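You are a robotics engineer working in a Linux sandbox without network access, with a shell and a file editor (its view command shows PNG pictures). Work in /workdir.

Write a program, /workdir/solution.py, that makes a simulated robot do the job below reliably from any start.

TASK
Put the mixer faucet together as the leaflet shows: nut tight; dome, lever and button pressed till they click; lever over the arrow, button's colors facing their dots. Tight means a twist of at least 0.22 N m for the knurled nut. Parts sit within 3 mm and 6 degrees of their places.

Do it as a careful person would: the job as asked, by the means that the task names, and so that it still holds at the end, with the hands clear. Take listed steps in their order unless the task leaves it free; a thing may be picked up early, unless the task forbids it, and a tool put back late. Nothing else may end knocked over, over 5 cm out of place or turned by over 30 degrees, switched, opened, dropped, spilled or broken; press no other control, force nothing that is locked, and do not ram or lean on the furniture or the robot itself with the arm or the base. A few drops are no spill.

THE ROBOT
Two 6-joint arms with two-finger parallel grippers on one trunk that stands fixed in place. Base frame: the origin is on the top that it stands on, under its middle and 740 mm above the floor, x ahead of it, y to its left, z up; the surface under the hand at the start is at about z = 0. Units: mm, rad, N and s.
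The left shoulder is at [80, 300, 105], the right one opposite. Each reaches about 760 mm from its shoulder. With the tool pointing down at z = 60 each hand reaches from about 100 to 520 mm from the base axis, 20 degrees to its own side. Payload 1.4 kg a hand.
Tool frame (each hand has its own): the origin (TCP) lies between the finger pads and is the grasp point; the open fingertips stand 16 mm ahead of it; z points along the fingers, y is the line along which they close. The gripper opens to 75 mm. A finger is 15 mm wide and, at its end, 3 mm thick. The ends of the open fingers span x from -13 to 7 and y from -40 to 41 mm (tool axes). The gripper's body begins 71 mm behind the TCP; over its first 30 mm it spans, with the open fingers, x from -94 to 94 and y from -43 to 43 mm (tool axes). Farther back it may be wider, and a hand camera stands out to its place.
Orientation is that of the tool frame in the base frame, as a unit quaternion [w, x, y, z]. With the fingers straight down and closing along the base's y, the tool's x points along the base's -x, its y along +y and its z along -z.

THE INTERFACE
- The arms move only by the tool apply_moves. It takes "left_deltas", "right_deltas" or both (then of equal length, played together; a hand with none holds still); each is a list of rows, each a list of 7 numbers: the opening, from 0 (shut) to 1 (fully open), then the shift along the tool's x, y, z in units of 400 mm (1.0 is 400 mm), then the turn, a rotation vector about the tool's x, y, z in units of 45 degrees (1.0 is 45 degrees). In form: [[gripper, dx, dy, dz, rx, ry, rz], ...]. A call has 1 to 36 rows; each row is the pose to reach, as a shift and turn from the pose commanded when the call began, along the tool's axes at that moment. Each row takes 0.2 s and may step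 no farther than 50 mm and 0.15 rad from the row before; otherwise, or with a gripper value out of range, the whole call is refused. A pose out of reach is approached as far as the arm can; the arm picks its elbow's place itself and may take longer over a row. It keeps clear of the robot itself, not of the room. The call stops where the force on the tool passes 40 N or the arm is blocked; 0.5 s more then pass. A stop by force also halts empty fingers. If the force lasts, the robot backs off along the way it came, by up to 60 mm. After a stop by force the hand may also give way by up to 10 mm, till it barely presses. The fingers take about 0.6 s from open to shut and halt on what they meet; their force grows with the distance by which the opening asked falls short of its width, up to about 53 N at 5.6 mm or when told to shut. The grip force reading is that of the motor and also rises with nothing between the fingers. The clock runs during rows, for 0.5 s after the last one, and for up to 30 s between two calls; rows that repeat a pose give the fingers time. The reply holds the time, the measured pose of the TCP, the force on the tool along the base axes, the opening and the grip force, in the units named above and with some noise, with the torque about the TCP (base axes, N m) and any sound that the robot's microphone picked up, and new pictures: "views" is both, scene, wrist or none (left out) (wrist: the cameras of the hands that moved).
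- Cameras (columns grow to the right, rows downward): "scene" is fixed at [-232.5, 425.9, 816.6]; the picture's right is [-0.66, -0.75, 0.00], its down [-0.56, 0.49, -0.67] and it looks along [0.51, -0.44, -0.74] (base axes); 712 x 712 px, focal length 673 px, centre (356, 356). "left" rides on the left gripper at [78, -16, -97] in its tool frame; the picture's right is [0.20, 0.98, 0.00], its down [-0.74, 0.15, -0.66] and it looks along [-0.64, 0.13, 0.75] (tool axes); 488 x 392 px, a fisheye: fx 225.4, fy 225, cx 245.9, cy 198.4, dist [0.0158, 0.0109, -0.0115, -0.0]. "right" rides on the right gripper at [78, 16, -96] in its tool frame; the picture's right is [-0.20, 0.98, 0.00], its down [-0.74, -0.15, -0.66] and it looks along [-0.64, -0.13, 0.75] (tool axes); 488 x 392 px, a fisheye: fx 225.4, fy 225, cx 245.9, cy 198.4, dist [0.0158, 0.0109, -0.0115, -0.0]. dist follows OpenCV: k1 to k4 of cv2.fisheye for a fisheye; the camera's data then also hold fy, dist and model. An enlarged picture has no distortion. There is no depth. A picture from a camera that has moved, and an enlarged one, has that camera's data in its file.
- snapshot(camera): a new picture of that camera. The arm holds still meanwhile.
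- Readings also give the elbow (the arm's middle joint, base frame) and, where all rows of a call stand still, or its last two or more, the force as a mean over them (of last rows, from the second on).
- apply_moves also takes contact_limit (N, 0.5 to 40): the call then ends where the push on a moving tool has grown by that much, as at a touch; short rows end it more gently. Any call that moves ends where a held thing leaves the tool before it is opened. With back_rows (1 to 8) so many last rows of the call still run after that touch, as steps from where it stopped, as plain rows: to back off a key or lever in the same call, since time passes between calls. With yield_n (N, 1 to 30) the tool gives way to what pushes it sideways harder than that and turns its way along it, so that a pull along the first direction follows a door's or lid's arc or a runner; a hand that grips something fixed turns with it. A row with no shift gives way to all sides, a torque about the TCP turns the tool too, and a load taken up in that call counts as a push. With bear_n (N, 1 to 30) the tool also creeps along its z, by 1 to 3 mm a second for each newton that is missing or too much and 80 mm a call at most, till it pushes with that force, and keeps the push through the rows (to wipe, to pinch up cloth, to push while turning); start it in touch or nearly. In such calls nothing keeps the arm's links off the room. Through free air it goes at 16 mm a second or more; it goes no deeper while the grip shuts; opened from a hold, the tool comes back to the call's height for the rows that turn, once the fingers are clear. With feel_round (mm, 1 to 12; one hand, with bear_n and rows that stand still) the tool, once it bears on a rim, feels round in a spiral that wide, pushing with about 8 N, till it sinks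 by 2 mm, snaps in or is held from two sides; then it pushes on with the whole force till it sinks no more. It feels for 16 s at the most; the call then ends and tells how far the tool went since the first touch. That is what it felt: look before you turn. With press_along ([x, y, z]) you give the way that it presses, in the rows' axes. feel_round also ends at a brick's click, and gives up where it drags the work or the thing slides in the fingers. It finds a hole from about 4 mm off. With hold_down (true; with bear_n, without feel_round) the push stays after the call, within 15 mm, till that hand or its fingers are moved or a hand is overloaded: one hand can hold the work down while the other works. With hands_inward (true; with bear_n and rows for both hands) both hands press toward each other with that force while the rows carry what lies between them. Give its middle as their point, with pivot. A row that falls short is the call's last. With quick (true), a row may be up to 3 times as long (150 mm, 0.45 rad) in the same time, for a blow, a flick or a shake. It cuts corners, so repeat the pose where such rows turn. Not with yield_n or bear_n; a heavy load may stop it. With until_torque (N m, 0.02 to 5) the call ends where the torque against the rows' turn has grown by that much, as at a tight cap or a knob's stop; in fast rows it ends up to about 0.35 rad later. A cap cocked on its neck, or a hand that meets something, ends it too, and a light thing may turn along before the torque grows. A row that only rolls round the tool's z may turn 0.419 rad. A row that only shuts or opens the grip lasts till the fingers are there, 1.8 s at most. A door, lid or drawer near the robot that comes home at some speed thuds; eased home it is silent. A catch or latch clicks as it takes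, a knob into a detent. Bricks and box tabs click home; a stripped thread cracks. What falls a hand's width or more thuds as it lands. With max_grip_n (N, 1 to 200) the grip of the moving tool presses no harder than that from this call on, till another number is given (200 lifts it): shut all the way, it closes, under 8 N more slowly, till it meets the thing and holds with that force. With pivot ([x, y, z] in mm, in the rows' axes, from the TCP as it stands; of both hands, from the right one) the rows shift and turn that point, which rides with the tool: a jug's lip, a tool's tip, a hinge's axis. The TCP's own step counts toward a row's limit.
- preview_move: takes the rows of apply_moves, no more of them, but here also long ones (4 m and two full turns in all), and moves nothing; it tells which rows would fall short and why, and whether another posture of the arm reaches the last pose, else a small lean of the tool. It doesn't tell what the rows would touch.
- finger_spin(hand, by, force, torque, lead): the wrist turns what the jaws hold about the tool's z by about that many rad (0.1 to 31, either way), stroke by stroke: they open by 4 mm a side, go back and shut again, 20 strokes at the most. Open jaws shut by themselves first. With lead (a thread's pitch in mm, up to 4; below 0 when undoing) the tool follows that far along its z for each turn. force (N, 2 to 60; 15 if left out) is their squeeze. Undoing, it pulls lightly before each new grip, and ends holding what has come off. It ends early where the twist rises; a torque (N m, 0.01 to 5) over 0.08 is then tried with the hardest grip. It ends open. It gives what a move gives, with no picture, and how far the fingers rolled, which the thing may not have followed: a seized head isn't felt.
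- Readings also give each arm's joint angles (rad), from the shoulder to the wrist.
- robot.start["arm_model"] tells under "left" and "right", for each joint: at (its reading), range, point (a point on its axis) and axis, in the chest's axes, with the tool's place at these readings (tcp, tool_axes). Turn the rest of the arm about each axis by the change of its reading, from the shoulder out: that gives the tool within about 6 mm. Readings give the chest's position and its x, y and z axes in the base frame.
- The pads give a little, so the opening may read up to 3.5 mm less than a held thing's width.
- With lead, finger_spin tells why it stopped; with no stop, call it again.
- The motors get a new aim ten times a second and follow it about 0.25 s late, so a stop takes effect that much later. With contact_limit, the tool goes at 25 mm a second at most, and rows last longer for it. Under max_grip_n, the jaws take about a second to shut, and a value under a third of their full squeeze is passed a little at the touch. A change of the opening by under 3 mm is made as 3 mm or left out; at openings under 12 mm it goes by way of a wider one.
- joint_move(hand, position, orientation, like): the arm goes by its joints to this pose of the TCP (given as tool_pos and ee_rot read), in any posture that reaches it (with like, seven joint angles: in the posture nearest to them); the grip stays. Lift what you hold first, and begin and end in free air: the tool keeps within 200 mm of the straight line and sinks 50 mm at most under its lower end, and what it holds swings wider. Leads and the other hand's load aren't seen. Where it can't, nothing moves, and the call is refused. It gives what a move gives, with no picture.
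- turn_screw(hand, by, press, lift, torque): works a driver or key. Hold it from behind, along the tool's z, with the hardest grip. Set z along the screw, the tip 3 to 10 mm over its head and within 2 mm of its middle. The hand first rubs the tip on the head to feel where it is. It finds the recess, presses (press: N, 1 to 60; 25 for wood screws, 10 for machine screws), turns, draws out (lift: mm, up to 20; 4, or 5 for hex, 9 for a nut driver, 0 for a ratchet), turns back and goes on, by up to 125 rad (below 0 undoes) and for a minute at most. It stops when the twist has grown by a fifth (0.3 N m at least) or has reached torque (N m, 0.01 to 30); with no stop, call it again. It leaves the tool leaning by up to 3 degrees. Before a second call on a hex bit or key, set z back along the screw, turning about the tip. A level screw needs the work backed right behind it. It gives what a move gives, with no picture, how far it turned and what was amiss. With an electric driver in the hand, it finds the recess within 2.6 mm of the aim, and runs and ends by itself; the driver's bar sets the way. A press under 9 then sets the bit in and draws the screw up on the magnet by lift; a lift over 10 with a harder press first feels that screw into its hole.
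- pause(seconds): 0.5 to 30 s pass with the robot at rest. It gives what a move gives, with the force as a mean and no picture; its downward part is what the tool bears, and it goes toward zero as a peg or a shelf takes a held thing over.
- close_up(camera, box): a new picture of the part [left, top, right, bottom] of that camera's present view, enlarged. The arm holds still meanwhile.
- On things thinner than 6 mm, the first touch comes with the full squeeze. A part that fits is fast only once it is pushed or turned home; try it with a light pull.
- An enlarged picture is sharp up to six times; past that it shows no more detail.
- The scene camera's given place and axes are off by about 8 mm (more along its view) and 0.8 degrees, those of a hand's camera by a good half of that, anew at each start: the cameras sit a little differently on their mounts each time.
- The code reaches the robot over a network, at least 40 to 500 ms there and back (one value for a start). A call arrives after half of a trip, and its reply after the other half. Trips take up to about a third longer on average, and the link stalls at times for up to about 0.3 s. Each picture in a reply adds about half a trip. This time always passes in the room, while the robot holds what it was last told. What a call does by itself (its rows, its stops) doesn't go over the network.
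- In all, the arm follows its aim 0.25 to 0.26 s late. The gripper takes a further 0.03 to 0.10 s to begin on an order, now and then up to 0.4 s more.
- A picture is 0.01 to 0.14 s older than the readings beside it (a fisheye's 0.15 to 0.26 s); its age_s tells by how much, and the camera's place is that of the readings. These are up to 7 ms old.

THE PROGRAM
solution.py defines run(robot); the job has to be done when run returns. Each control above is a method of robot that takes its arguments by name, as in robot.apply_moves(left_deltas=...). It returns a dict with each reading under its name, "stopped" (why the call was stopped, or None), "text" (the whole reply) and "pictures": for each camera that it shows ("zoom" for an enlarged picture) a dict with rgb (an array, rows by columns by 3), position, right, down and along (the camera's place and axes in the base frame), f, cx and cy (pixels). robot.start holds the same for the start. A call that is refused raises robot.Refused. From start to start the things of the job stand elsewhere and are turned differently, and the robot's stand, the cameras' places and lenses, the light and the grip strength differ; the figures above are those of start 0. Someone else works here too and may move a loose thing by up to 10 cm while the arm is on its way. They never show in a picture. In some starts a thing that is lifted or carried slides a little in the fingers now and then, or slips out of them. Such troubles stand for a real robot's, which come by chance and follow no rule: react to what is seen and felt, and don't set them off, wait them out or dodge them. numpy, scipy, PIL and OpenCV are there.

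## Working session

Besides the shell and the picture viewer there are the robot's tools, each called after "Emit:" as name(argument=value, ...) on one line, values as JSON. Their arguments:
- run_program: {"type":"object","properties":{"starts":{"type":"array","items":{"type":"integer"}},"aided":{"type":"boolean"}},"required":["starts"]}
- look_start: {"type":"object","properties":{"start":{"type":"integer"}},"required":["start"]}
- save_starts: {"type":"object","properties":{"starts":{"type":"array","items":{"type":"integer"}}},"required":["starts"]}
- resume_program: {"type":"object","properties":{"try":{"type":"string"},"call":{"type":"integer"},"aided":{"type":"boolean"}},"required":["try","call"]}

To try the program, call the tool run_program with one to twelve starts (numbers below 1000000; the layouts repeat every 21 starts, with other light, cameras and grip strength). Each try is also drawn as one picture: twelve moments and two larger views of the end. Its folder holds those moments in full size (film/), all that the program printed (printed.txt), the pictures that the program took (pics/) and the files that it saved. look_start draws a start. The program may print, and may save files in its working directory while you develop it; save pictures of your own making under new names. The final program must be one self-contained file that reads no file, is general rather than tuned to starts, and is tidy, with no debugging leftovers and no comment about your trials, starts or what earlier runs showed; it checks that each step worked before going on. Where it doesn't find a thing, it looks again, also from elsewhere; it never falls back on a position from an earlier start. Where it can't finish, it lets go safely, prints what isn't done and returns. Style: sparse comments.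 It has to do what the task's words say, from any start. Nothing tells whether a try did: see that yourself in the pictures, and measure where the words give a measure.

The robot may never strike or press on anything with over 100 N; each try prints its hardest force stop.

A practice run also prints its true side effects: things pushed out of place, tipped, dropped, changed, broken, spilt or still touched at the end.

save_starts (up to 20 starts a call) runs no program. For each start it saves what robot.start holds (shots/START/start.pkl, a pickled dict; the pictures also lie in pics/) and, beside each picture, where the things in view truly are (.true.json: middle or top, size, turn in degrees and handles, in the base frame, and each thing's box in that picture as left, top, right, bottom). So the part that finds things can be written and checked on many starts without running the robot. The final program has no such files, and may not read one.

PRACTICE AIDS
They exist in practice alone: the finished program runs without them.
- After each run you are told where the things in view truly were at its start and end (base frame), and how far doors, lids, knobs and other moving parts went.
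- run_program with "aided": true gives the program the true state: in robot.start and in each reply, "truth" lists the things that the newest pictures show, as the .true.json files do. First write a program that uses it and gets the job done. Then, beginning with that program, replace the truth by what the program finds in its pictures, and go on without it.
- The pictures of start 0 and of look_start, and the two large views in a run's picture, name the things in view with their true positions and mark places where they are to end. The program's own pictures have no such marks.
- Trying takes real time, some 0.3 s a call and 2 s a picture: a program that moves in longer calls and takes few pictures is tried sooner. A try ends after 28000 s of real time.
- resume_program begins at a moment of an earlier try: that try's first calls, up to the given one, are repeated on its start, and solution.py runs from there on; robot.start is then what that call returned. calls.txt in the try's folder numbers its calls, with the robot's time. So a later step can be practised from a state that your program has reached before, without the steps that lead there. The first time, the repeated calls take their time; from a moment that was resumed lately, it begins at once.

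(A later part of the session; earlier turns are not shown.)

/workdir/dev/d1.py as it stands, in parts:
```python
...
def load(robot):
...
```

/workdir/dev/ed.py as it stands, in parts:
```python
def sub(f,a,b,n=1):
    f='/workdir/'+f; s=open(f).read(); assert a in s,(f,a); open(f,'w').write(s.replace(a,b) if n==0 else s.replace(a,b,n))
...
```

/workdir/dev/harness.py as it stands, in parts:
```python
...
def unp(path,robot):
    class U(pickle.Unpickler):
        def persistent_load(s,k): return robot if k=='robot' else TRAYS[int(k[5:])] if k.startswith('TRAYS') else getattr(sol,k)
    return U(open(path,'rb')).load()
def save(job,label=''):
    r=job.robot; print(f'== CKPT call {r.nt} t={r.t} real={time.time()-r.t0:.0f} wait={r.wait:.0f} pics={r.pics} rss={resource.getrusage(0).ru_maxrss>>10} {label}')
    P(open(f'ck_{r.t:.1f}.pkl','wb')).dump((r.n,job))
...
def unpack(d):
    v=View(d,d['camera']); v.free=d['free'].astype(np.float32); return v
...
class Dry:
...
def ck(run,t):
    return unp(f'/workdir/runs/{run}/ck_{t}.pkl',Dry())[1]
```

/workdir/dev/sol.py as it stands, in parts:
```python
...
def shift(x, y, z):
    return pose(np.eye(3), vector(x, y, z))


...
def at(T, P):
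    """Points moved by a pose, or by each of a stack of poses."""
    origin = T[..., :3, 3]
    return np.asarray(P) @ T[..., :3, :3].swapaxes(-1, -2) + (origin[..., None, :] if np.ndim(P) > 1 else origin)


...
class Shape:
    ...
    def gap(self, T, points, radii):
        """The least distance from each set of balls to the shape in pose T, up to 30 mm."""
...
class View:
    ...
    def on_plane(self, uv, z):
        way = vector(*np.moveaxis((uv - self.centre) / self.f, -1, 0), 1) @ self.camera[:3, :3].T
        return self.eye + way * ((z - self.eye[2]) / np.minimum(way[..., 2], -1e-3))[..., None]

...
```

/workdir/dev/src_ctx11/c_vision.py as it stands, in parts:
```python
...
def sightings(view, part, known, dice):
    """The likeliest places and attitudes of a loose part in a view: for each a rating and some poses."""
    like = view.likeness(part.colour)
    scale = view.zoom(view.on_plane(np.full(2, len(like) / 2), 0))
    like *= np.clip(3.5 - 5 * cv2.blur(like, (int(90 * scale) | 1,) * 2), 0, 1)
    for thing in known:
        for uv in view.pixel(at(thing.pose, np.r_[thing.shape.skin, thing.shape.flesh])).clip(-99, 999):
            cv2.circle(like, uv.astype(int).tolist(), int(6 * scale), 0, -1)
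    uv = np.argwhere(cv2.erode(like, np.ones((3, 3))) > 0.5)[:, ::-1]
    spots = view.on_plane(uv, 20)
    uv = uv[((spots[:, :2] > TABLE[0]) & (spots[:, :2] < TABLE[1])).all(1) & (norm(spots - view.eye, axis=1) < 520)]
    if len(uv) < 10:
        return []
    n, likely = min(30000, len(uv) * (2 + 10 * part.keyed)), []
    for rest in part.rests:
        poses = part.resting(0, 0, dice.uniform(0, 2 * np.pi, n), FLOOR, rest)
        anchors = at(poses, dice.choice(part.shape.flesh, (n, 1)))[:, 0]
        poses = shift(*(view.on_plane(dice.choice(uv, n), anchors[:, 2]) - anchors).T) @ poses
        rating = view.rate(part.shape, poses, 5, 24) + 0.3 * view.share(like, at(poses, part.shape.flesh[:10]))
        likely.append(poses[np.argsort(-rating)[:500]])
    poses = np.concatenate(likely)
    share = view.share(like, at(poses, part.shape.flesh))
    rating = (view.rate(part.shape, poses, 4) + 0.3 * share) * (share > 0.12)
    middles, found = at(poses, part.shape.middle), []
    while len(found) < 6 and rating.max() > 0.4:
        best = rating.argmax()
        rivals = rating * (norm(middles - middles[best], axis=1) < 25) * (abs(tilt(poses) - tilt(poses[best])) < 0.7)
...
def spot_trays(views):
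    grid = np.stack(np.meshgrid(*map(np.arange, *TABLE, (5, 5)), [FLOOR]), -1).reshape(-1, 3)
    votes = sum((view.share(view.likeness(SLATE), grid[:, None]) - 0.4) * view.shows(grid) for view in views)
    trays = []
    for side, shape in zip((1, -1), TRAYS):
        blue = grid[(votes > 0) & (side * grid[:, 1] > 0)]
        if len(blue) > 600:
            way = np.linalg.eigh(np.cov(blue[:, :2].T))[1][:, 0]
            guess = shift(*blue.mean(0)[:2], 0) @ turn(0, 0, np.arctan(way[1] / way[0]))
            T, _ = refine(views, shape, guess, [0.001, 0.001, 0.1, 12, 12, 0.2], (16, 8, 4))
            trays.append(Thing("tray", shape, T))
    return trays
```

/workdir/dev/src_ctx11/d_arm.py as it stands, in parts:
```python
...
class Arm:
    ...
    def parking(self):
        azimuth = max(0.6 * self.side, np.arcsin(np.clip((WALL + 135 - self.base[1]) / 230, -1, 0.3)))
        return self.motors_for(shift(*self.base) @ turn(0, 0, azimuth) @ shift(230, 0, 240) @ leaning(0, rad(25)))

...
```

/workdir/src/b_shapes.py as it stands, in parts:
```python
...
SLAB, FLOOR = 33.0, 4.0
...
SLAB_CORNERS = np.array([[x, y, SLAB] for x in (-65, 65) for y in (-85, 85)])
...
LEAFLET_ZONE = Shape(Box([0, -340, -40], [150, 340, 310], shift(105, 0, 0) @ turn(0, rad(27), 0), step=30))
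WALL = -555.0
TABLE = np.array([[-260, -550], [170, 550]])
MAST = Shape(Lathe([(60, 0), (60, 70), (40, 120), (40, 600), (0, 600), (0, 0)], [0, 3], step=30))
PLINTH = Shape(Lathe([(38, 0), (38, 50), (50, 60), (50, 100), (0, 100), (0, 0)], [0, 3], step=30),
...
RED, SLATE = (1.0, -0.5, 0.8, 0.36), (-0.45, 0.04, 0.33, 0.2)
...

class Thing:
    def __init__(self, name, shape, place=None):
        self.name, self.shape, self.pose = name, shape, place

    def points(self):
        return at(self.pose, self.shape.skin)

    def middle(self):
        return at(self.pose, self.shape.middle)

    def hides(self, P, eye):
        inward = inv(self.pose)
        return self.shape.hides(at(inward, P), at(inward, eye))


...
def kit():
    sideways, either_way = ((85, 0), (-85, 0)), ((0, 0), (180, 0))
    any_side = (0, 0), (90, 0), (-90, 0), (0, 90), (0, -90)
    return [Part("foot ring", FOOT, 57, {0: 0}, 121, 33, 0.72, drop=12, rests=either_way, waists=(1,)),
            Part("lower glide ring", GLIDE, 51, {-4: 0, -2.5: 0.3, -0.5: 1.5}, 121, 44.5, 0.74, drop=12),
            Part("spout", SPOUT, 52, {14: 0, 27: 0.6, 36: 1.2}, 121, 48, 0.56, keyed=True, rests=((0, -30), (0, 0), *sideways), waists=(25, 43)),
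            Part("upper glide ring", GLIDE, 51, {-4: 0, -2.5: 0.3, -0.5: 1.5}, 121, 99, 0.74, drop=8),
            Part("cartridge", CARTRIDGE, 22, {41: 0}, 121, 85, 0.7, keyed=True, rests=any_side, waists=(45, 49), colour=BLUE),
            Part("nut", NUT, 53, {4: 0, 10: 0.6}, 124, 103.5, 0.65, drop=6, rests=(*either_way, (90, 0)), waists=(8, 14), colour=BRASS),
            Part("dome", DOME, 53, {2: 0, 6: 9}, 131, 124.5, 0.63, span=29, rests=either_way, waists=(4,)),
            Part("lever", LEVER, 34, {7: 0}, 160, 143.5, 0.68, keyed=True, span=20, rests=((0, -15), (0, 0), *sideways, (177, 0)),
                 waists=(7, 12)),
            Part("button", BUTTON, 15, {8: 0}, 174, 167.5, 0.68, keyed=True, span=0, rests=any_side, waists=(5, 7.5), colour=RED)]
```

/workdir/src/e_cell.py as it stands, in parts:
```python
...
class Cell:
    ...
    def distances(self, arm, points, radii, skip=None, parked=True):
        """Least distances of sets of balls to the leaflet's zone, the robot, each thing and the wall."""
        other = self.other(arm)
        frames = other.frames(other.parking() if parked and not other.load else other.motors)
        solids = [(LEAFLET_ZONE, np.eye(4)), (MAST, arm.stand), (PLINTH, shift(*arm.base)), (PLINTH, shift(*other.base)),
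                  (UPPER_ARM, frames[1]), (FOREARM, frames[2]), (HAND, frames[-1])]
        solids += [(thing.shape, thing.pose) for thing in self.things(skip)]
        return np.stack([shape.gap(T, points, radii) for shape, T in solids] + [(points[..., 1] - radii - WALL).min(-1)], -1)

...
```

View /workdir/runs/049_start87/film/11_1808s.png

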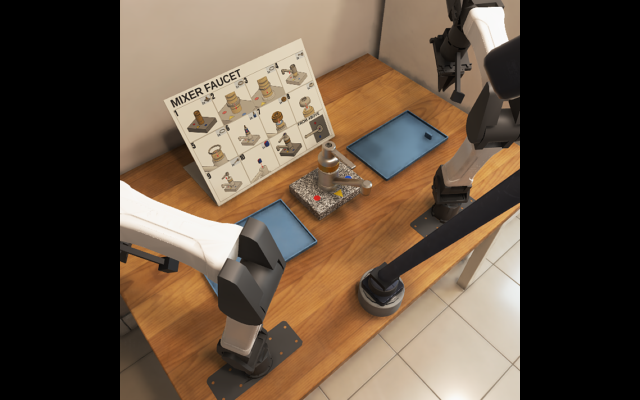

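```bash
cd /workdir; for d in runs/049_start{90,91,92,89,98,103,101} runs/044_*; do echo "## $d"; sed -n '/done lever/,$p' $d/log.txt | grep "^button\|grasp miss\|slide\|wiggle\|seat #.*button\|settle\|hand #" | cut -c1-130 | head -14; done
```

```text
## runs/049_start90
button right 4.4 spare 15 h 11.0 [ -0.    0.  167.5] yaw 0.0 tilt 0.0 lean 29.0
  grasp miss [-0.07 -0.62  0.8 ] width 13.7 [-0.8  0.7  0.8]
  hand #77 button: [  1.91  -0.93 193.03] yaw -1.5 tilt 1.3 score 0.94
  hand #78 button: [ -0.22   1.08 187.15] yaw 0.1 tilt 0.2 score 0.95
  settle [ 0.16  0.1  -1.46] [ -0.38   0.72 175.74] yaw -0.0 tilt 0.0
    slide 169.7 [  0.89   1.85 171.32] yaw 0.0 tilt 0.0 [ 0.7 -0.1  1.3]
    slide 166.7 [  0.44   1.11 167.29] yaw -0.0 tilt 0.2 [1.9 0.5 2. ]
  seat #79 button: [ -0.65   0.34 168.79] yaw -0.4 tilt 0.9 score 0.84
  seat #80 button: [  0.1    0.62 167.75] yaw -0.6 tilt 0.5 score 0.77
## runs/049_start91
button right 5.9 spare 15 h 10.0 [ -0.    0.  167.5] yaw 0.0 tilt 0.0 lean 22.0
  grasp miss [-0.25 -2.22  2.51] width 0.0 [0.1 0.3 1.4]
button: the fingers missed the button
button right 7.8 spare 15 h 10.0 [ -35. -195.    4.] yaw 40.0 tilt 0.0 lean 15.0
  grasp miss [-0.01  0.59  1.31] width 0.0 [0.  0.3 1.4]
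button: the fingers missed the button
button right 7.2 spare 15 h 12.0 [  0.    0.  167.5] yaw -0.0 tilt 0.0 lean 36.0
  grasp miss [ 0.14 -0.41 -1.58] width 13.4 [-0.1  0.1 -0.1]
  hand #86 button: [  0.8   -2.43 195.91] yaw -0.6 tilt 1.0 score 0.89
  hand #87 button: [  0.34   2.6  187.83] yaw 1.2 tilt 0.2 score 0.90
  settle [-0.37 -0.15 -0.57] [ -0.64   0.11 176.43] yaw 0.1 tilt 0.1
    slide 170.4 [  0.44  -0.3  172.07] yaw -0.2 tilt 0.7 [0.2 1.1 0.9]
    slide 166.5 [ -0.2   -0.39 167.61] yaw -0.2 tilt 0.3 [ 0.1 -0.2  2. ]
  seat #88 button: [  0.02  -0.16 169.06] yaw -0.8 tilt 0.1 score 0.80
## runs/049_start92
button right 7.8 spare 15 h 10.0 [ -20. -240.    4.] yaw -120.0 tilt 0.0 lean 22.0
  grasp miss [-0.49 -0.02 -0.2 ] width 13.3 [-0.6 -0.6  1.4]
  hand #70 button: [ -19.62 -239.9    71.4 ] yaw -121.4 tilt 0.3 score 0.98
button left 6.1 spare 15 h 11.0 [  0.   -0.  167.5] yaw -0.0 tilt 0.0 lean 29.0
  grasp miss [ 0.04 -0.84  0.15] width 13.6 [-0.3  0.4  0.2]
  hand #74 button: [ -1.98  -0.18 192.36] yaw -1.3 tilt 0.5 score 0.96
  hand #75 button: [  0.38   0.24 186.34] yaw 0.0 tilt 0.1 score 0.94
  settle [0.43 0.12 0.12] [  1.01   0.93 177.48] yaw 0.2 tilt 0.0
    slide 171.5 [  1.31   1.21 172.27] yaw 0.2 tilt 0.3 [ 1.3 -0.8  1.5]
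    slide 166.9 [  1.71   1.59 168.61] yaw 0.1 tilt 0.7 [ 1.5 -1.9  1.6]
  seat #76 button: [ -0.11   0.28 168.64] yaw 0.3 tilt 0.5 score 0.81
  seat #77 button: [ -1.15   0.98 168.78] yaw -0.6 tilt 0.9 score 0.81
## runs/049_start89
button left 5.2 spare 15 h 11.0 [ -0.    0.  167.5] yaw -0.0 tilt 0.0 lean 29.0
  grasp miss [ 0.4   0.04 -3.23] width 13.7 [-0.6  1.6 -0.1]
  hand #73 button: [  0.36  -2.45 189.74] yaw 7.2 tilt 0.6 score 0.94
  hand #74 button: [ -0.03  -0.86 183.98] yaw -3.8 tilt 0.2 score 0.92
  settle [-0.37 -0.27  0.45] [ -0.41  -0.24 177.25] yaw 0.1 tilt 0.1
    slide 171.3 [ -0.24  -0.69 172.02] yaw 0.1 tilt 0.2 [ 1.5 -1.6  2.1]
    slide 166.3 [ -0.44  -0.95 170.49] yaw 0.1 tilt 0.7 [ 1.5 -2.   1.7]
    wiggle 0 [2. 0.] 5.0 [0. 0.] [  1.28   0.56 169.18] yaw -0.2 tilt 0.5 [-0.9 -0.8  0.3]
  seat #75 button: [ -0.54  -0.24 168.7 ] yaw -5.1 tilt 0.2 score 0.87
  seat #76 button: [ -0.61   0.51 167.69] yaw -4.4 tilt 0.5 score 0.78
  grasp miss [0.9  0.54 1.06] width 13.7 [-0.5  0.   0.9]
  seat #80 button: [ -0.57   0.39 167.91] yaw -1.1 tilt 0.1 score 0.90
## runs/049_start98
button right 5.7 spare 15 h 11.0 [  0.   -0.  167.5] yaw 0.0 tilt 0.0 lean 29.0
  grasp miss [-0.06  0.54  0.67] width 13.4 [-0.1  0.2  0.8]
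  hand #97 button: [ -0.84  -2.41 194.37] yaw -0.1 tilt 0.8 score 0.95
  hand #98 button: [  0.1    2.32 184.26] yaw 0.3 tilt 0.5 score 0.95
  settle [-0.36 -0.33  0.21] [ -0.23  -0.58 177.84] yaw 0.2 tilt 0.1
    slide 171.8 [  0.99   0.99 172.93] yaw 0.0 tilt 0.2 [0.9 1.2 1.3]
    slide 167.1 [  0.6   -0.16 167.96] yaw 0.0 tilt 0.3 [0.  0.5 0. ]
  seat #99 button: [ -0.33   0.02 168.47] yaw 1.5 tilt 0.3 score 0.87
  seat #100 button: [  0.3   -0.07 167.31] yaw 1.3 tilt 0.8 score 0.81
## runs/049_start103
button right 4.8 spare 15 h 11.0 [ -0.    0.  167.5] yaw 0.0 tilt 0.0 lean 29.0
  grasp miss [-0.82  0.2   0.25] width 13.4 [0.6 1.3 1.9]
  hand #70 button: [  4.67   0.93 192.16] yaw -1.3 tilt 0.8 score 0.95
  hand #71 button: [  0.61   2.48 185.68] yaw -0.6 tilt 0.1 score 0.90
  settle [-0.09  0.28  0.48] [  0.08  -0.09 177.48] yaw -0.1 tilt 0.2
    slide 171.5 [  0.65  -0.38 171.76] yaw 0.2 tilt 0.2 [ 0.2  1.1 -0.3]
    slide 166.5 [  0.26   0.45 168.43] yaw 0.3 tilt 0.6 [1.8 0.4 1. ]
  seat #72 button: [ -0.6    0.06 169.01] yaw 1.6 tilt 0.4 score 0.87
  seat #73 button: [ -0.55   0.21 167.97] yaw 0.0 tilt 0.2 score 0.75
## runs/049_start101
button right 5.0 spare 15 h 11.0 [ -0.    0.  167.5] yaw -0.0 tilt 0.0 lean 29.0
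  grasp miss [-0.03  0.58  0.62] width 13.1 [ 1.1 -0.4  3.9]
  hand #72 button: [  2.93   0.2  191.2 ] yaw -0.9 tilt 1.6 score 0.98
  hand #73 button: [  0.1    1.24 187.29] yaw 0.4 tilt 0.3 score 0.97
  settle [-0.16 -0.33  0.48] [  0.36  -0.65 177.6 ] yaw -0.1 tilt 0.2
    slide 171.6 [  1.45  -0.19 172.76] yaw -0.1 tilt 0.3 [1.5 0.8 1.4]
    slide 166.6 [  0.95   0.67 167.21] yaw -0.0 tilt 0.5 [0.9 0.  3. ]
  seat #74 button: [  0.14   0.07 168.45] yaw 0.9 tilt 0.3 score 0.76
  seat #75 button: [  0.05  -0.37 168.98] yaw 0.9 tilt 0.4 score 0.78
  grasp miss [-0.04 -0.34 -0.33] width 23.8 [-2.2 -0.1  2.8]
## runs/044_start64
button right 9.2 spare 15 h 10.0 [-140. -405.   -0.] yaw -20.0 tilt 0.0 lean 15.0
  grasp miss [-0.09  0.08  0.32] width 13.6 [-0.1  0.9  1.6]
  hand #71 button: [-136.61 -404.21   68.32] yaw -18.8 tilt 1.1 score 0.97
button right 4.1 spare 15 h 10.0 [ -0.    0.  167.5] yaw -0.0 tilt 0.0 lean 22.0
  grasp miss [-0.24  0.79 -2.19] width 13.4 [ 0.1 -0.5  3.4]
  hand #75 button: [  3.28  -0.18 191.1 ] yaw 2.1 tilt 2.8 score 0.98
  hand #76 button: [  0.05   1.11 186.8 ] yaw 0.9 tilt 1.0 score 0.97
  settle [ 0.83  0.58 -0.71] [  1.39  -0.13 176.3 ] yaw -0.1 tilt 0.4
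    slide 170.3 [  0.38  -0.55 172.26] yaw -0.1 tilt 0.4 [1.5 1.  2.5]
    slide 166.5 [  1.32   0.78 167.25] yaw 0.0 tilt 0.5 [0.3 0.3 3. ]
  seat #77 button: [ -0.17   0.26 168.76] yaw 0.8 tilt 0.7 score 0.81
  seat #78 button: [ -0.19   0.27 168.79] yaw -0.4 tilt 0.1 score 0.77
## runs/044_start65
button right 5.5 spare 15 h 11.0 [  0.    0.  167.5] yaw 0.0 tilt 0.0 lean 29.0
  grasp miss [ 0.27 -0.47 -0.03] width 13.3 [1.7 0.  2.1]
  hand #77 button: [ -0.56  -0.46 195.55] yaw -0.7 tilt 1.3 score 0.96
  hand #78 button: [ -0.89   0.21 188.32] yaw 0.1 tilt 0.2 score 0.96
  settle [-0.37  0.14 -0.85] [ -0.43   0.8  176.07] yaw 0.1 tilt 0.2
    slide 170.1 [  0.9    0.67 171.86] yaw -0.1 tilt 1.0 [0.3 0.5 0.1]
    slide 166.4 [  0.91   1.43 170.54] yaw 0.0 tilt 1.0 [1.1 0.6 1.1]
    wiggle 0 [2. 0.] 5.0 [0. 0.] [  2.53  -0.   166.97] yaw -0.1 tilt 0.6 [-1.5 -0.2  0.3]
  seat #79 button: [ -0.04   0.14 169.5 ] yaw 2.2 tilt 0.4 score 0.79
  seat #80 button: [ -0.15   0.52 167.96] yaw 3.2 tilt 0.4 score 0.79
  grasp miss [ 0.36 -0.14  0.48] width 13.3 [0.7 1.6 1.1]
  seat #84 button: [ -0.01   0.46 167.81] yaw -0.1 tilt 0.4 score 0.75
## runs/044_start66
## runs/044_start67
button right 7.1 spare 15 h 9.0 [ -20. -210.    4.] yaw -80.0 tilt 0.0 lean 8.0
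  grasp miss [-0.32 -0.38 -1.86] width 13.4 [1.4 0.  0.7]
  hand #65 button: [ -20.1  -211.39   71.66] yaw -82.6 tilt 0.3 score 0.95
button left 4.9 spare 15 h 10.0 [  0.    0.  167.5] yaw -0.0 tilt 0.0 lean 22.0
  grasp miss [ 0.02 -0.   -0.22] width 13.4 [ 0.1 -1.2  2.7]
  hand #69 button: [  0.58  -1.07 191.28] yaw 0.3 tilt 0.8 score 0.95
  hand #70 button: [  0.35   0.47 185.61] yaw 1.3 tilt 0.3 score 0.93
  settle [-0.13  0.05  0.48] [  0.46   1.07 177.62] yaw -0.1 tilt 0.1
    slide 171.6 [  1.97  -0.45 170.1 ] yaw 0.1 tilt 0.2 [ 1.5 -0.3  1.4]
    slide 166.6 [  2.23   0.08 167.44] yaw 0.2 tilt 0.5 [ 1.3 -2.   1.1]
  seat #71 button: [ -0.53  -0.16 169.03] yaw -1.0 tilt 0.2 score 0.85
  seat #72 button: [ -0.32  -0.42 167.69] yaw -0.6 tilt 0.8 score 0.86
## runs/044_start68
button left 5.2 spare 15 h 11.0 [  0.   -0.  167.5] yaw -0.0 tilt 0.0 lean 29.0
  grasp miss [ 0.64 -1.41  0.5 ] width 13.4 [-0.3 -1.5  2. ]
  hand #74 button: [ -1.15  -3.89 187.58] yaw 4.8 tilt 1.0 score 0.91
  hand #75 button: [  0.28  -1.99 186.96] yaw -0.3 tilt 0.4 score 0.93
  settle [ 0.3  -0.16 -0.37] [  0.93   0.18 176.71] yaw 0.1 tilt 0.2
    slide 170.7 [  1.34  -1.59 168.71] yaw -0.1 tilt 0.4 [ 0.9 -1.6  0.8]
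  seat #76 button: [ -0.24   0.36 169.23] yaw -2.7 tilt 0.8 score 0.81
  seat #77 button: [  0.     0.01 167.54] yaw -3.0 tilt 0.6 score 0.79
  grasp miss [ 0.44 -0.68  1.08] width 13.6 [-0.2 -0.1  1.2]
  seat #81 button: [ -0.22  -0.02 167.6 ] yaw -0.2 tilt 0.9 score 0.82
## runs/044_start69
## runs/044_start70
## runs/044_start71
button right 6.6 spare 15 h 11.0 [ -20. -240.    4.] yaw -100.0 tilt 0.0 lean 29.0
  grasp miss [ 0.14 -0.54 -0.07] width 13.5 [0.1 1.3 1.9]
  hand #88 button: [ -20.3  -242.45   68.78] yaw -99.8 tilt 2.0 score 0.95
button left 4.7 spare 15 h 11.0 [  0.    0.  167.5] yaw 0.0 tilt 0.0 lean 29.0
  grasp miss [-0.03  0.32 -2.8 ] width 13.5 [-0.8  0.1 -0.3]
  hand #92 button: [ -1.45  -3.49 195.39] yaw -0.4 tilt 1.0 score 0.95
  hand #93 button: [ -1.4   -0.02 187.2 ] yaw 0.3 tilt 0.4 score 0.93
  settle [ 0.14 -0.03  0.37] [  1.02   0.63 177.42] yaw -0.1 tilt 0.1
    slide 171.4 [  1.48   0.3  172.51] yaw 0.0 tilt 0.3 [ 1.1 -0.6  1.1]
    slide 166.5 [  1.03   0.   168.02] yaw 0.1 tilt 0.3 [ 1.1 -0.6  2.6]
  seat #94 button: [ -0.42   0.17 168.81] yaw 0.2 tilt 0.5 score 0.86
  seat #95 button: [ -0.2   -0.   167.09] yaw 0.4 tilt 0.5 score 0.76
## runs/044_start73
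button right 4.8 spare 15 h 11.0 [  0.    0.  167.5] yaw -0.0 tilt 0.0 lean 29.0
  grasp miss [ 0.36 -0.74 -0.86] width 13.5 [ 0.  -0.4  0.2]
  hand #78 button: [  3.83  -0.18 192.5 ] yaw 1.2 tilt 1.7 score 0.97
  hand #79 button: [  0.18  -1.06 183.91] yaw 0.1 tilt 0.4 score 0.97
  settle [ 0.35  0.19 -0.7 ] [  0.76  -0.63 176.15] yaw -0.0 tilt 0.2
    slide 170.1 [  0.79  -0.78 171.04] yaw -0.0 tilt 0.3 [0.2 1.  1. ]
    slide 166.3 [  0.95  -0.86 167.37] yaw -0.1 tilt 0.6 [0.4 0.2 1.4]
  seat #80 button: [ -0.    -0.58 168.33] yaw -0.2 tilt 0.6 score 0.72
  seat #81 button: [  0.3   -0.58 168.16] yaw -0.6 tilt 0.3 score 0.74
## runs/044_start74
button right 6.2 spare 15 h 11.0 [ -0.   -0.  167.5] yaw 0.0 tilt 0.0 lean 29.0
  grasp miss [-0.49  0.9  -1.05] width 13.4 [ 0.6 -0.4 -0.2]
  hand #77 button: [  3.49  -2.9  192.2 ] yaw 2.4 tilt 1.2 score 0.92
  hand #78 button: [ -2.31  -1.11 186.19] yaw 1.9 tilt 1.2 score 0.90
  settle [-0.14  0.08 -0.11] [ -0.37   1.16 177.17] yaw -0.0 tilt 0.1
    slide 171.2 [  0.07   1.41 173.31] yaw 0.3 tilt 0.3 [1.3 0.7 2.3]
    slide 166.8 [  1.45   3.55 167.73] yaw 0.2 tilt 1.0 [0.1 0.4 3.3]
  seat #79 button: [ -0.01   0.32 168.52] yaw -2.8 tilt 0.8 score 0.84
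  seat #80 button: [  0.01   0.02 168.65] yaw -3.3 tilt 1.2 score 0.75
  grasp miss [-0.62  0.89  0.98] width 13.4 [-0.8  0.2  0.4]
  seat #84 button: [  0.16   0.17 168.6 ] yaw 0.8 tilt 1.7 score 0.74
## runs/044_start77
button right 5.2 spare 15 h 11.0 [  0.   -0.  167.5] yaw -0.0 tilt 0.0 lean 29.0
button: the button is no longer there
button right 5.5 spare 15 h 11.0 [  0.    0.  167.5] yaw 0.0 tilt 0.0 lean 29.0
  grasp miss [-0.3  -0.74  0.21] width 13.5 [ 1.4 -0.3  0.5]
  hand #83 button: [ -0.19   0.1  196.12] yaw -3.2 tilt 0.8 score 0.92
  hand #84 button: [  0.52  -0.01 183.75] yaw 0.8 tilt 0.5 score 0.93
  settle [-0.05  0.36  0.  ] [  1.2  -0.2 177.9] yaw 0.0 tilt 0.0
    slide 171.9 [  0.24  -1.75 173.61] yaw -0.0 tilt 0.2 [1.5 2.6 2.4]
    slide 167.4 [ -0.39  -0.97 169.29] yaw -0.3 tilt 0.3 [1.  1.6 1. ]
  seat #85 button: [  0.01   0.27 168.65] yaw 1.4 tilt 0.3 score 0.80
  seat #86 button: [ -0.15   0.3  167.53] yaw 2.5 tilt 0.8 score 0.81
## runs/044_start82
```

```bash
cd /workdir/dev; cat > w31.py <<'E'
from harness import *
t=pickle.load(open(f'/workdir/runs/049_start87/tiles.pkl','rb'))
def P(i,u,v,z=0): print(i,unpack(t[i][0]).on_plane(np.array([u%640,v%640])*488/640,z))
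P(5,1790,1277);P(5,1917,1212);P(8,1720,1282);P(8,1917,1353);P(7,1040,1282);P(7,1277,1740);P(0,370,630);P(0,638,420);P(1,642,250);P(1,712,638)
job=ck('049_start87','1203.1')
for a in job.arms: print(a.base)
E
python3 w31.py; python3 - <<'E'
from PIL import Image
ims=[Image.open(f'/workdir/shots/{s}/pics/000_scene.png').resize((480,480)) for s in (0,2,4,7,11,16)]
m=Image.new('RGB',(1440,960))
for i,im in enumerate(ims): m.paste(im,(i%3*480,i//3*480))
m.save('/tmp/m.jpg')
E
```

```text
5 [417.54 375.25   0.  ]
5 [411.25 531.56   0.  ]
8 [ 57.28 562.57   0.  ]
8 [200.53 567.08   0.  ]
7 [-231.32  567.57    0.  ]
7 [ 51.67 566.46   0.  ]
0 [ -86.36 -575.95    0.  ]
0 [ 186.66 -571.06    0.  ]
1 [-212.28 -576.87    0.  ]
1 [ 281.57 -573.58    0.  ]
[-245.04  412.71   -3.96]
[-266.79 -185.7    -1.9 ]
```

View /tmp/m.jpg

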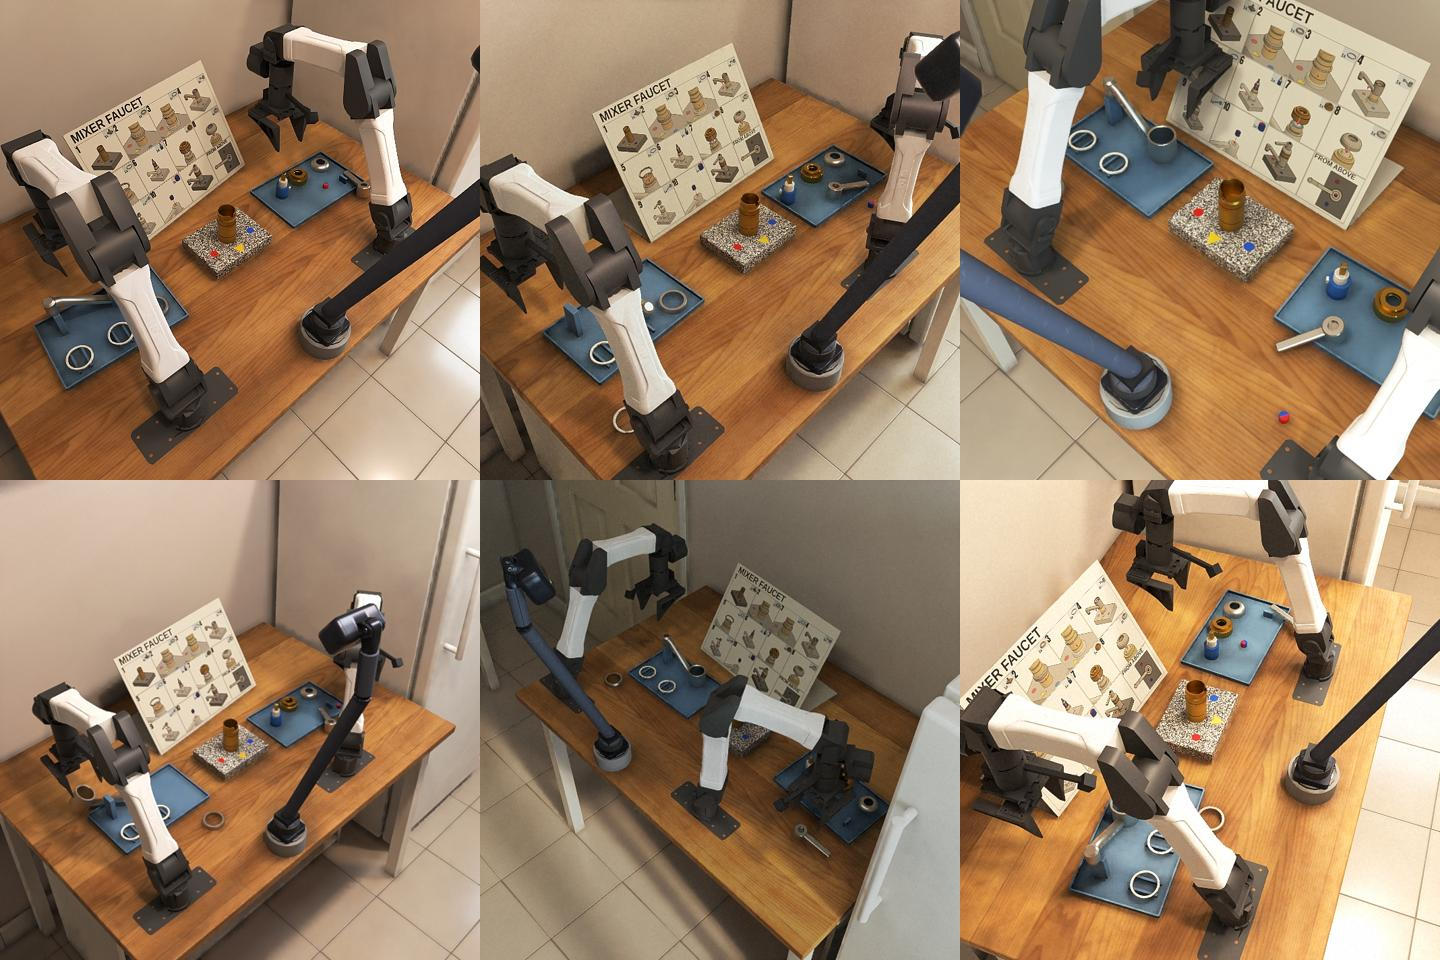

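```bash
cd /workdir; for d in runs/03[6-9]_* runs/04[0-9]_*; do [ -f $d/log.txt ] && awk -v d=$(basename $d) '/^[a-z ]* (left|right) [0-9]/{plan=$0} /^  pre /{pre=$0} /held thing left/{row=$0} /slipped out/{print d, substr(row,1,32), $0; sub(/.*#[0-9]+ /,"",pre); print "     from",pre; f=1} f&&/^  (pre|seat) #/{s=$0; sub(/.*#[0-9]+ /,"",s); print "     to  ",s; f=0}' $d/log.txt; done | cut -c1-130
```

```text
036_start19    [458] heard: thud | stopped i dome: the dome slipped out
     from dome: [  56.06 -349.07    3.46] yaw -8.1 tilt 0.4 score 0.81
     to   dome: [  0.64  -2.49 125.76] yaw -1.1 tilt 37.3 score 0.39
036_start7    [410] stopped in row 6 (right dome: the dome slipped out
     from dome: [  26.57 -358.61    3.43] yaw -69.1 tilt 0.2 score 0.77
     to   dome: [  32.61 -353.07    3.14] yaw -71.8 tilt 0.6 score 0.76
039_start29    [186] stopped in row 10 (left spout: the spout slipped out
     from spout: [ 56.88 257.34   3.8 ] yaw -93.6 tilt 1.2 score 0.66
     to   spout: [ 49.84 269.55   3.07] yaw -98.9 tilt 0.2 score 0.76
043_start55    [340] stopped in row 6 (right nut: the nut slipped out
     from nut: [  35.77 -281.61    3.73] yaw -62.7 tilt 0.7 score 0.73
     to   nut: [  28.   -280.1     3.93] yaw 46.1 tilt 0.6 score 0.65
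043_start58    [307] heard: thud | stopped i nut: the nut slipped out
     from nut: [  40.52 -281.15    4.08] yaw -48.7 tilt 0.3 score 0.74
     to   nut: [  60.28 -173.21    7.78] yaw -55.1 tilt 8.5 score 0.60
043_start60    [316] stopped in row 7 (right nut: the nut slipped out
     from nut: [  47.6  -286.18    2.75] yaw -61.5 tilt 1.1 score 0.74
     to   nut: [  56.43 -242.4     3.35] yaw -15.2 tilt 0.8 score 0.68
044_start65    [106] stopped in row 6 (right foot ring: the foot ring slipped out
     from foot ring: [-20.16 240.87   3.37] yaw 50.2 tilt 0.2 score 0.81
     to   foot ring: [  6.6  171.89   7.22] yaw 59.0 tilt 13.8 score 0.78
044_start66    [424] stopped in row 6 (right dome: the dome slipped out
     from dome: [  58.96 -376.41    4.1 ] yaw -34.7 tilt 0.1 score 0.83
     to   dome: [  0.04   0.09 123.85] yaw -24.3 tilt 0.3 score 0.35
044_start71    [483] stopped in row 10 (righ lever: the lever slipped out
     from lever: [ -31.7  -319.49    3.75] yaw 92.1 tilt 0.2 score 0.83
     to   lever: [  -5.19 -325.46   20.49] yaw 72.0 tilt 89.9 score 0.86
045_start66    [424] stopped in row 6 (right dome: the dome slipped out
     from dome: [  58.8  -376.55    4.23] yaw -34.7 tilt 0.2 score 0.80
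     to   dome: [  71.35 -338.14    8.73] yaw -53.7 tilt 10.4 score 0.83
049_start87  cartridge: the cartridge slipped out
     from cartridge: [   5.26 -182.38    4.1 ] yaw 171.9 tilt 0.4 score 0.81
     to   cartridge: [  -3.43 -208.46    4.42] yaw -114.8 tilt 0.5 score 0.84
049_start87    [365] stopped in row 8 (right nut: the nut slipped out
     from nut: [  24.95 -280.21    4.5 ] yaw -117.1 tilt 0.4 score 0.73
     to   nut: [  59.71 -191.93    4.29] yaw -56.8 tilt 0.8 score 0.72
049_start87    [686] stopped in row 29 (righ button: the button slipped out
     from button: [-34.83 179.55   3.44] yaw 125.2 tilt 0.2 score 0.90
     to   button: [ -3.06   4.49 167.93] yaw 52.0 tilt 19.4 score 0.60
049_start90    [468] stopped in row 7 (right dome: the dome slipped out
     from dome: [  65.81 -376.05    2.9 ] yaw -85.4 tilt 0.1 score 0.79
     to   dome: [  63.28 -375.53    2.93] yaw -140.0 tilt 0.7 score 0.68
049_start98    [532] heard: thud | stopped i lever: the lever slipped out
     from lever: [-167.96 -209.38    3.03] yaw -50.3 tilt 14.2 score 0.83
     to   lever: [-138.9  -181.97   15.03] yaw -39.0 tilt 89.8 score 0.76
```

```bash
cd /workdir/dev; cp -r ../src src_ctx12; cat > e1.py <<'E'
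from ed import *
sub('src/b_shapes.py','''WALL = -555.0
TABLE = np.array([[-260, -550], [170, 550]])
''','''SIDE_WALL, BACK_WALL = -555.0, 400.0
''')
sub('src/b_shapes.py','''class Thing:''','''def on_table(P):
    """Whether points lie over the table, before the leaflet or beside it."""
    x, y = P[..., 0], abs(P[..., 1])
    return (x > -260) & (y < 550) & (x < np.where(y < 340, 170, 340))


class Thing:''')
sub('src/b_shapes.py','''{8: 0}, 174, 167.5, 0.68, keyed=True, span=0, rests=any_side, waists=(5, 7.5), colour=RED)]''','''{6: 0, 8: 2}, 174, 167.5, 0.68, drop=1.5, keyed=True, span=0, rests=any_side,
                 waists=(5, 7.5), colour=RED)]''')
sub('src/d_arm.py','(WALL + 135','(SIDE_WALL + 135')
sub('src/e_cell.py','''        return np.stack([shape.gap(T, points, radii) for shape, T in solids] + [(points[..., 1] - radii - WALL).min(-1)], -1)''',
'''        walls = np.minimum(points[..., 1] - SIDE_WALL, BACK_WALL - points[..., 0]) - radii
        return np.stack([shape.gap(T, points, radii) for shape, T in solids] + [walls.min(-1)], -1)''')
sub('src/e_cell.py','each thing and the wall.','each thing and the walls.')
sub('src/c_vision.py','''uv[((spots[:, :2] > TABLE[0]) & (spots[:, :2] < TABLE[1])).all(1) & (norm''','''uv[on_table(spots) & (norm''')
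sub('src/c_vision.py','''        poses = shift(*(view.on_plane(dice.choice(uv, n), anchors[:, 2]) - anchors).T) @ poses
''','''        low, high = view.on_plane(dice.choice(uv, n), anchors[:, 2] + [[0], [SLAB - FLOOR]])
        on_block = (abs(high[:, :2]) < SLAB_CORNERS[-1, :2]).all(1, keepdims=True)
        poses = shift(*(np.where(on_block, high, low) - anchors).T) @ poses
''')
sub('src/c_vision.py','''np.meshgrid(*map(np.arange, *TABLE, (5, 5)), [FLOOR])''','''np.meshgrid(np.arange(-260, 170, 5), np.arange(-550, 550, 5), [FLOOR])''')
E
python3 e1.py; python3 build.py; cat > w32.py <<'E'
from harness import *
import sys
for run in sys.argv[1:]:
    f=sorted(glob.glob(f'/workdir/runs/{run}/ck_*.pkl'),key=lambda f:float(f.split('ck_')[1][:-4]))[-1]
    job=unp(f,Dry())[1]
    vs=[unpack(d) for d,_ in pickle.load(open(f'/workdir/runs/{run}/tiles.pkl','rb'))]
    for blank in (1,0):
        if not blank:
            for v in vs: v.free[:]=1; v.edge_maps={}
        for p in kit():
            if p.name[:5]=='upper': continue
            s=job.sightings(p,vs)
            print(run,blank,p.name,[(round(float(r),2),at(P[0],p.shape.middle).round().astype(int).tolist()) for r,P in s[:3]])
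E
python3 w32.py 049_start87
```

```text
049_start87 1 foot ring [(0.52, [168, 225, 9]), (0.51, [168, 223, 9]), (0.49, [177, -129, 9])]
049_start87 1 lower glide ring [(0.54, [173, 222, 5]), (0.51, [-268, -107, 5]), (0.5, [164, 243, 5])]
049_start87 1 spout [(0.57, [214, 245, 35]), (0.55, [174, 257, 35]), (0.48, [161, 245, 57])]
049_start87 1 cartridge []
049_start87 1 nut []
049_start87 1 dome [(0.52, [173, -135, 13]), (0.52, [161, 230, 13]), (0.44, [159, 103, 13])]
049_start87 1 lever [(0.91, [214, 240, 22]), (0.77, [186, 236, 22]), (0.72, [153, 278, 22])]
049_start87 1 button [(0.89, [230, 397, 12]), (0.82, [233, 400, 10]), (0.76, [236, 401, 12])]
049_start87 0 foot ring [(0.51, [168, 234, 9]), (0.48, [30, 65, 38]), (0.48, [176, -129, 9])]
049_start87 0 lower glide ring [(0.59, [-268, -107, 5]), (0.51, [-231, 460, 5]), (0.51, [-60, -172, 5])]
049_start87 0 spout [(0.53, [186, 255, 35]), (0.48, [-85, -109, 34]), (0.47, [11, -417, 35])]
049_start87 0 cartridge []
049_start87 0 nut []
049_start87 0 dome [(0.5, [166, -136, 13]), (0.47, [-79, 260, 13]), (0.47, [-73, 244, 13])]
049_start87 0 lever [(0.75, [196, 259, 22]), (0.73, [208, 241, 22]), (0.71, [150, -482, 22])]
049_start87 0 button [(0.92, [230, 397, 12]), (0.83, [233, 399, 10]), (0.78, [235, 402, 12])]
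```

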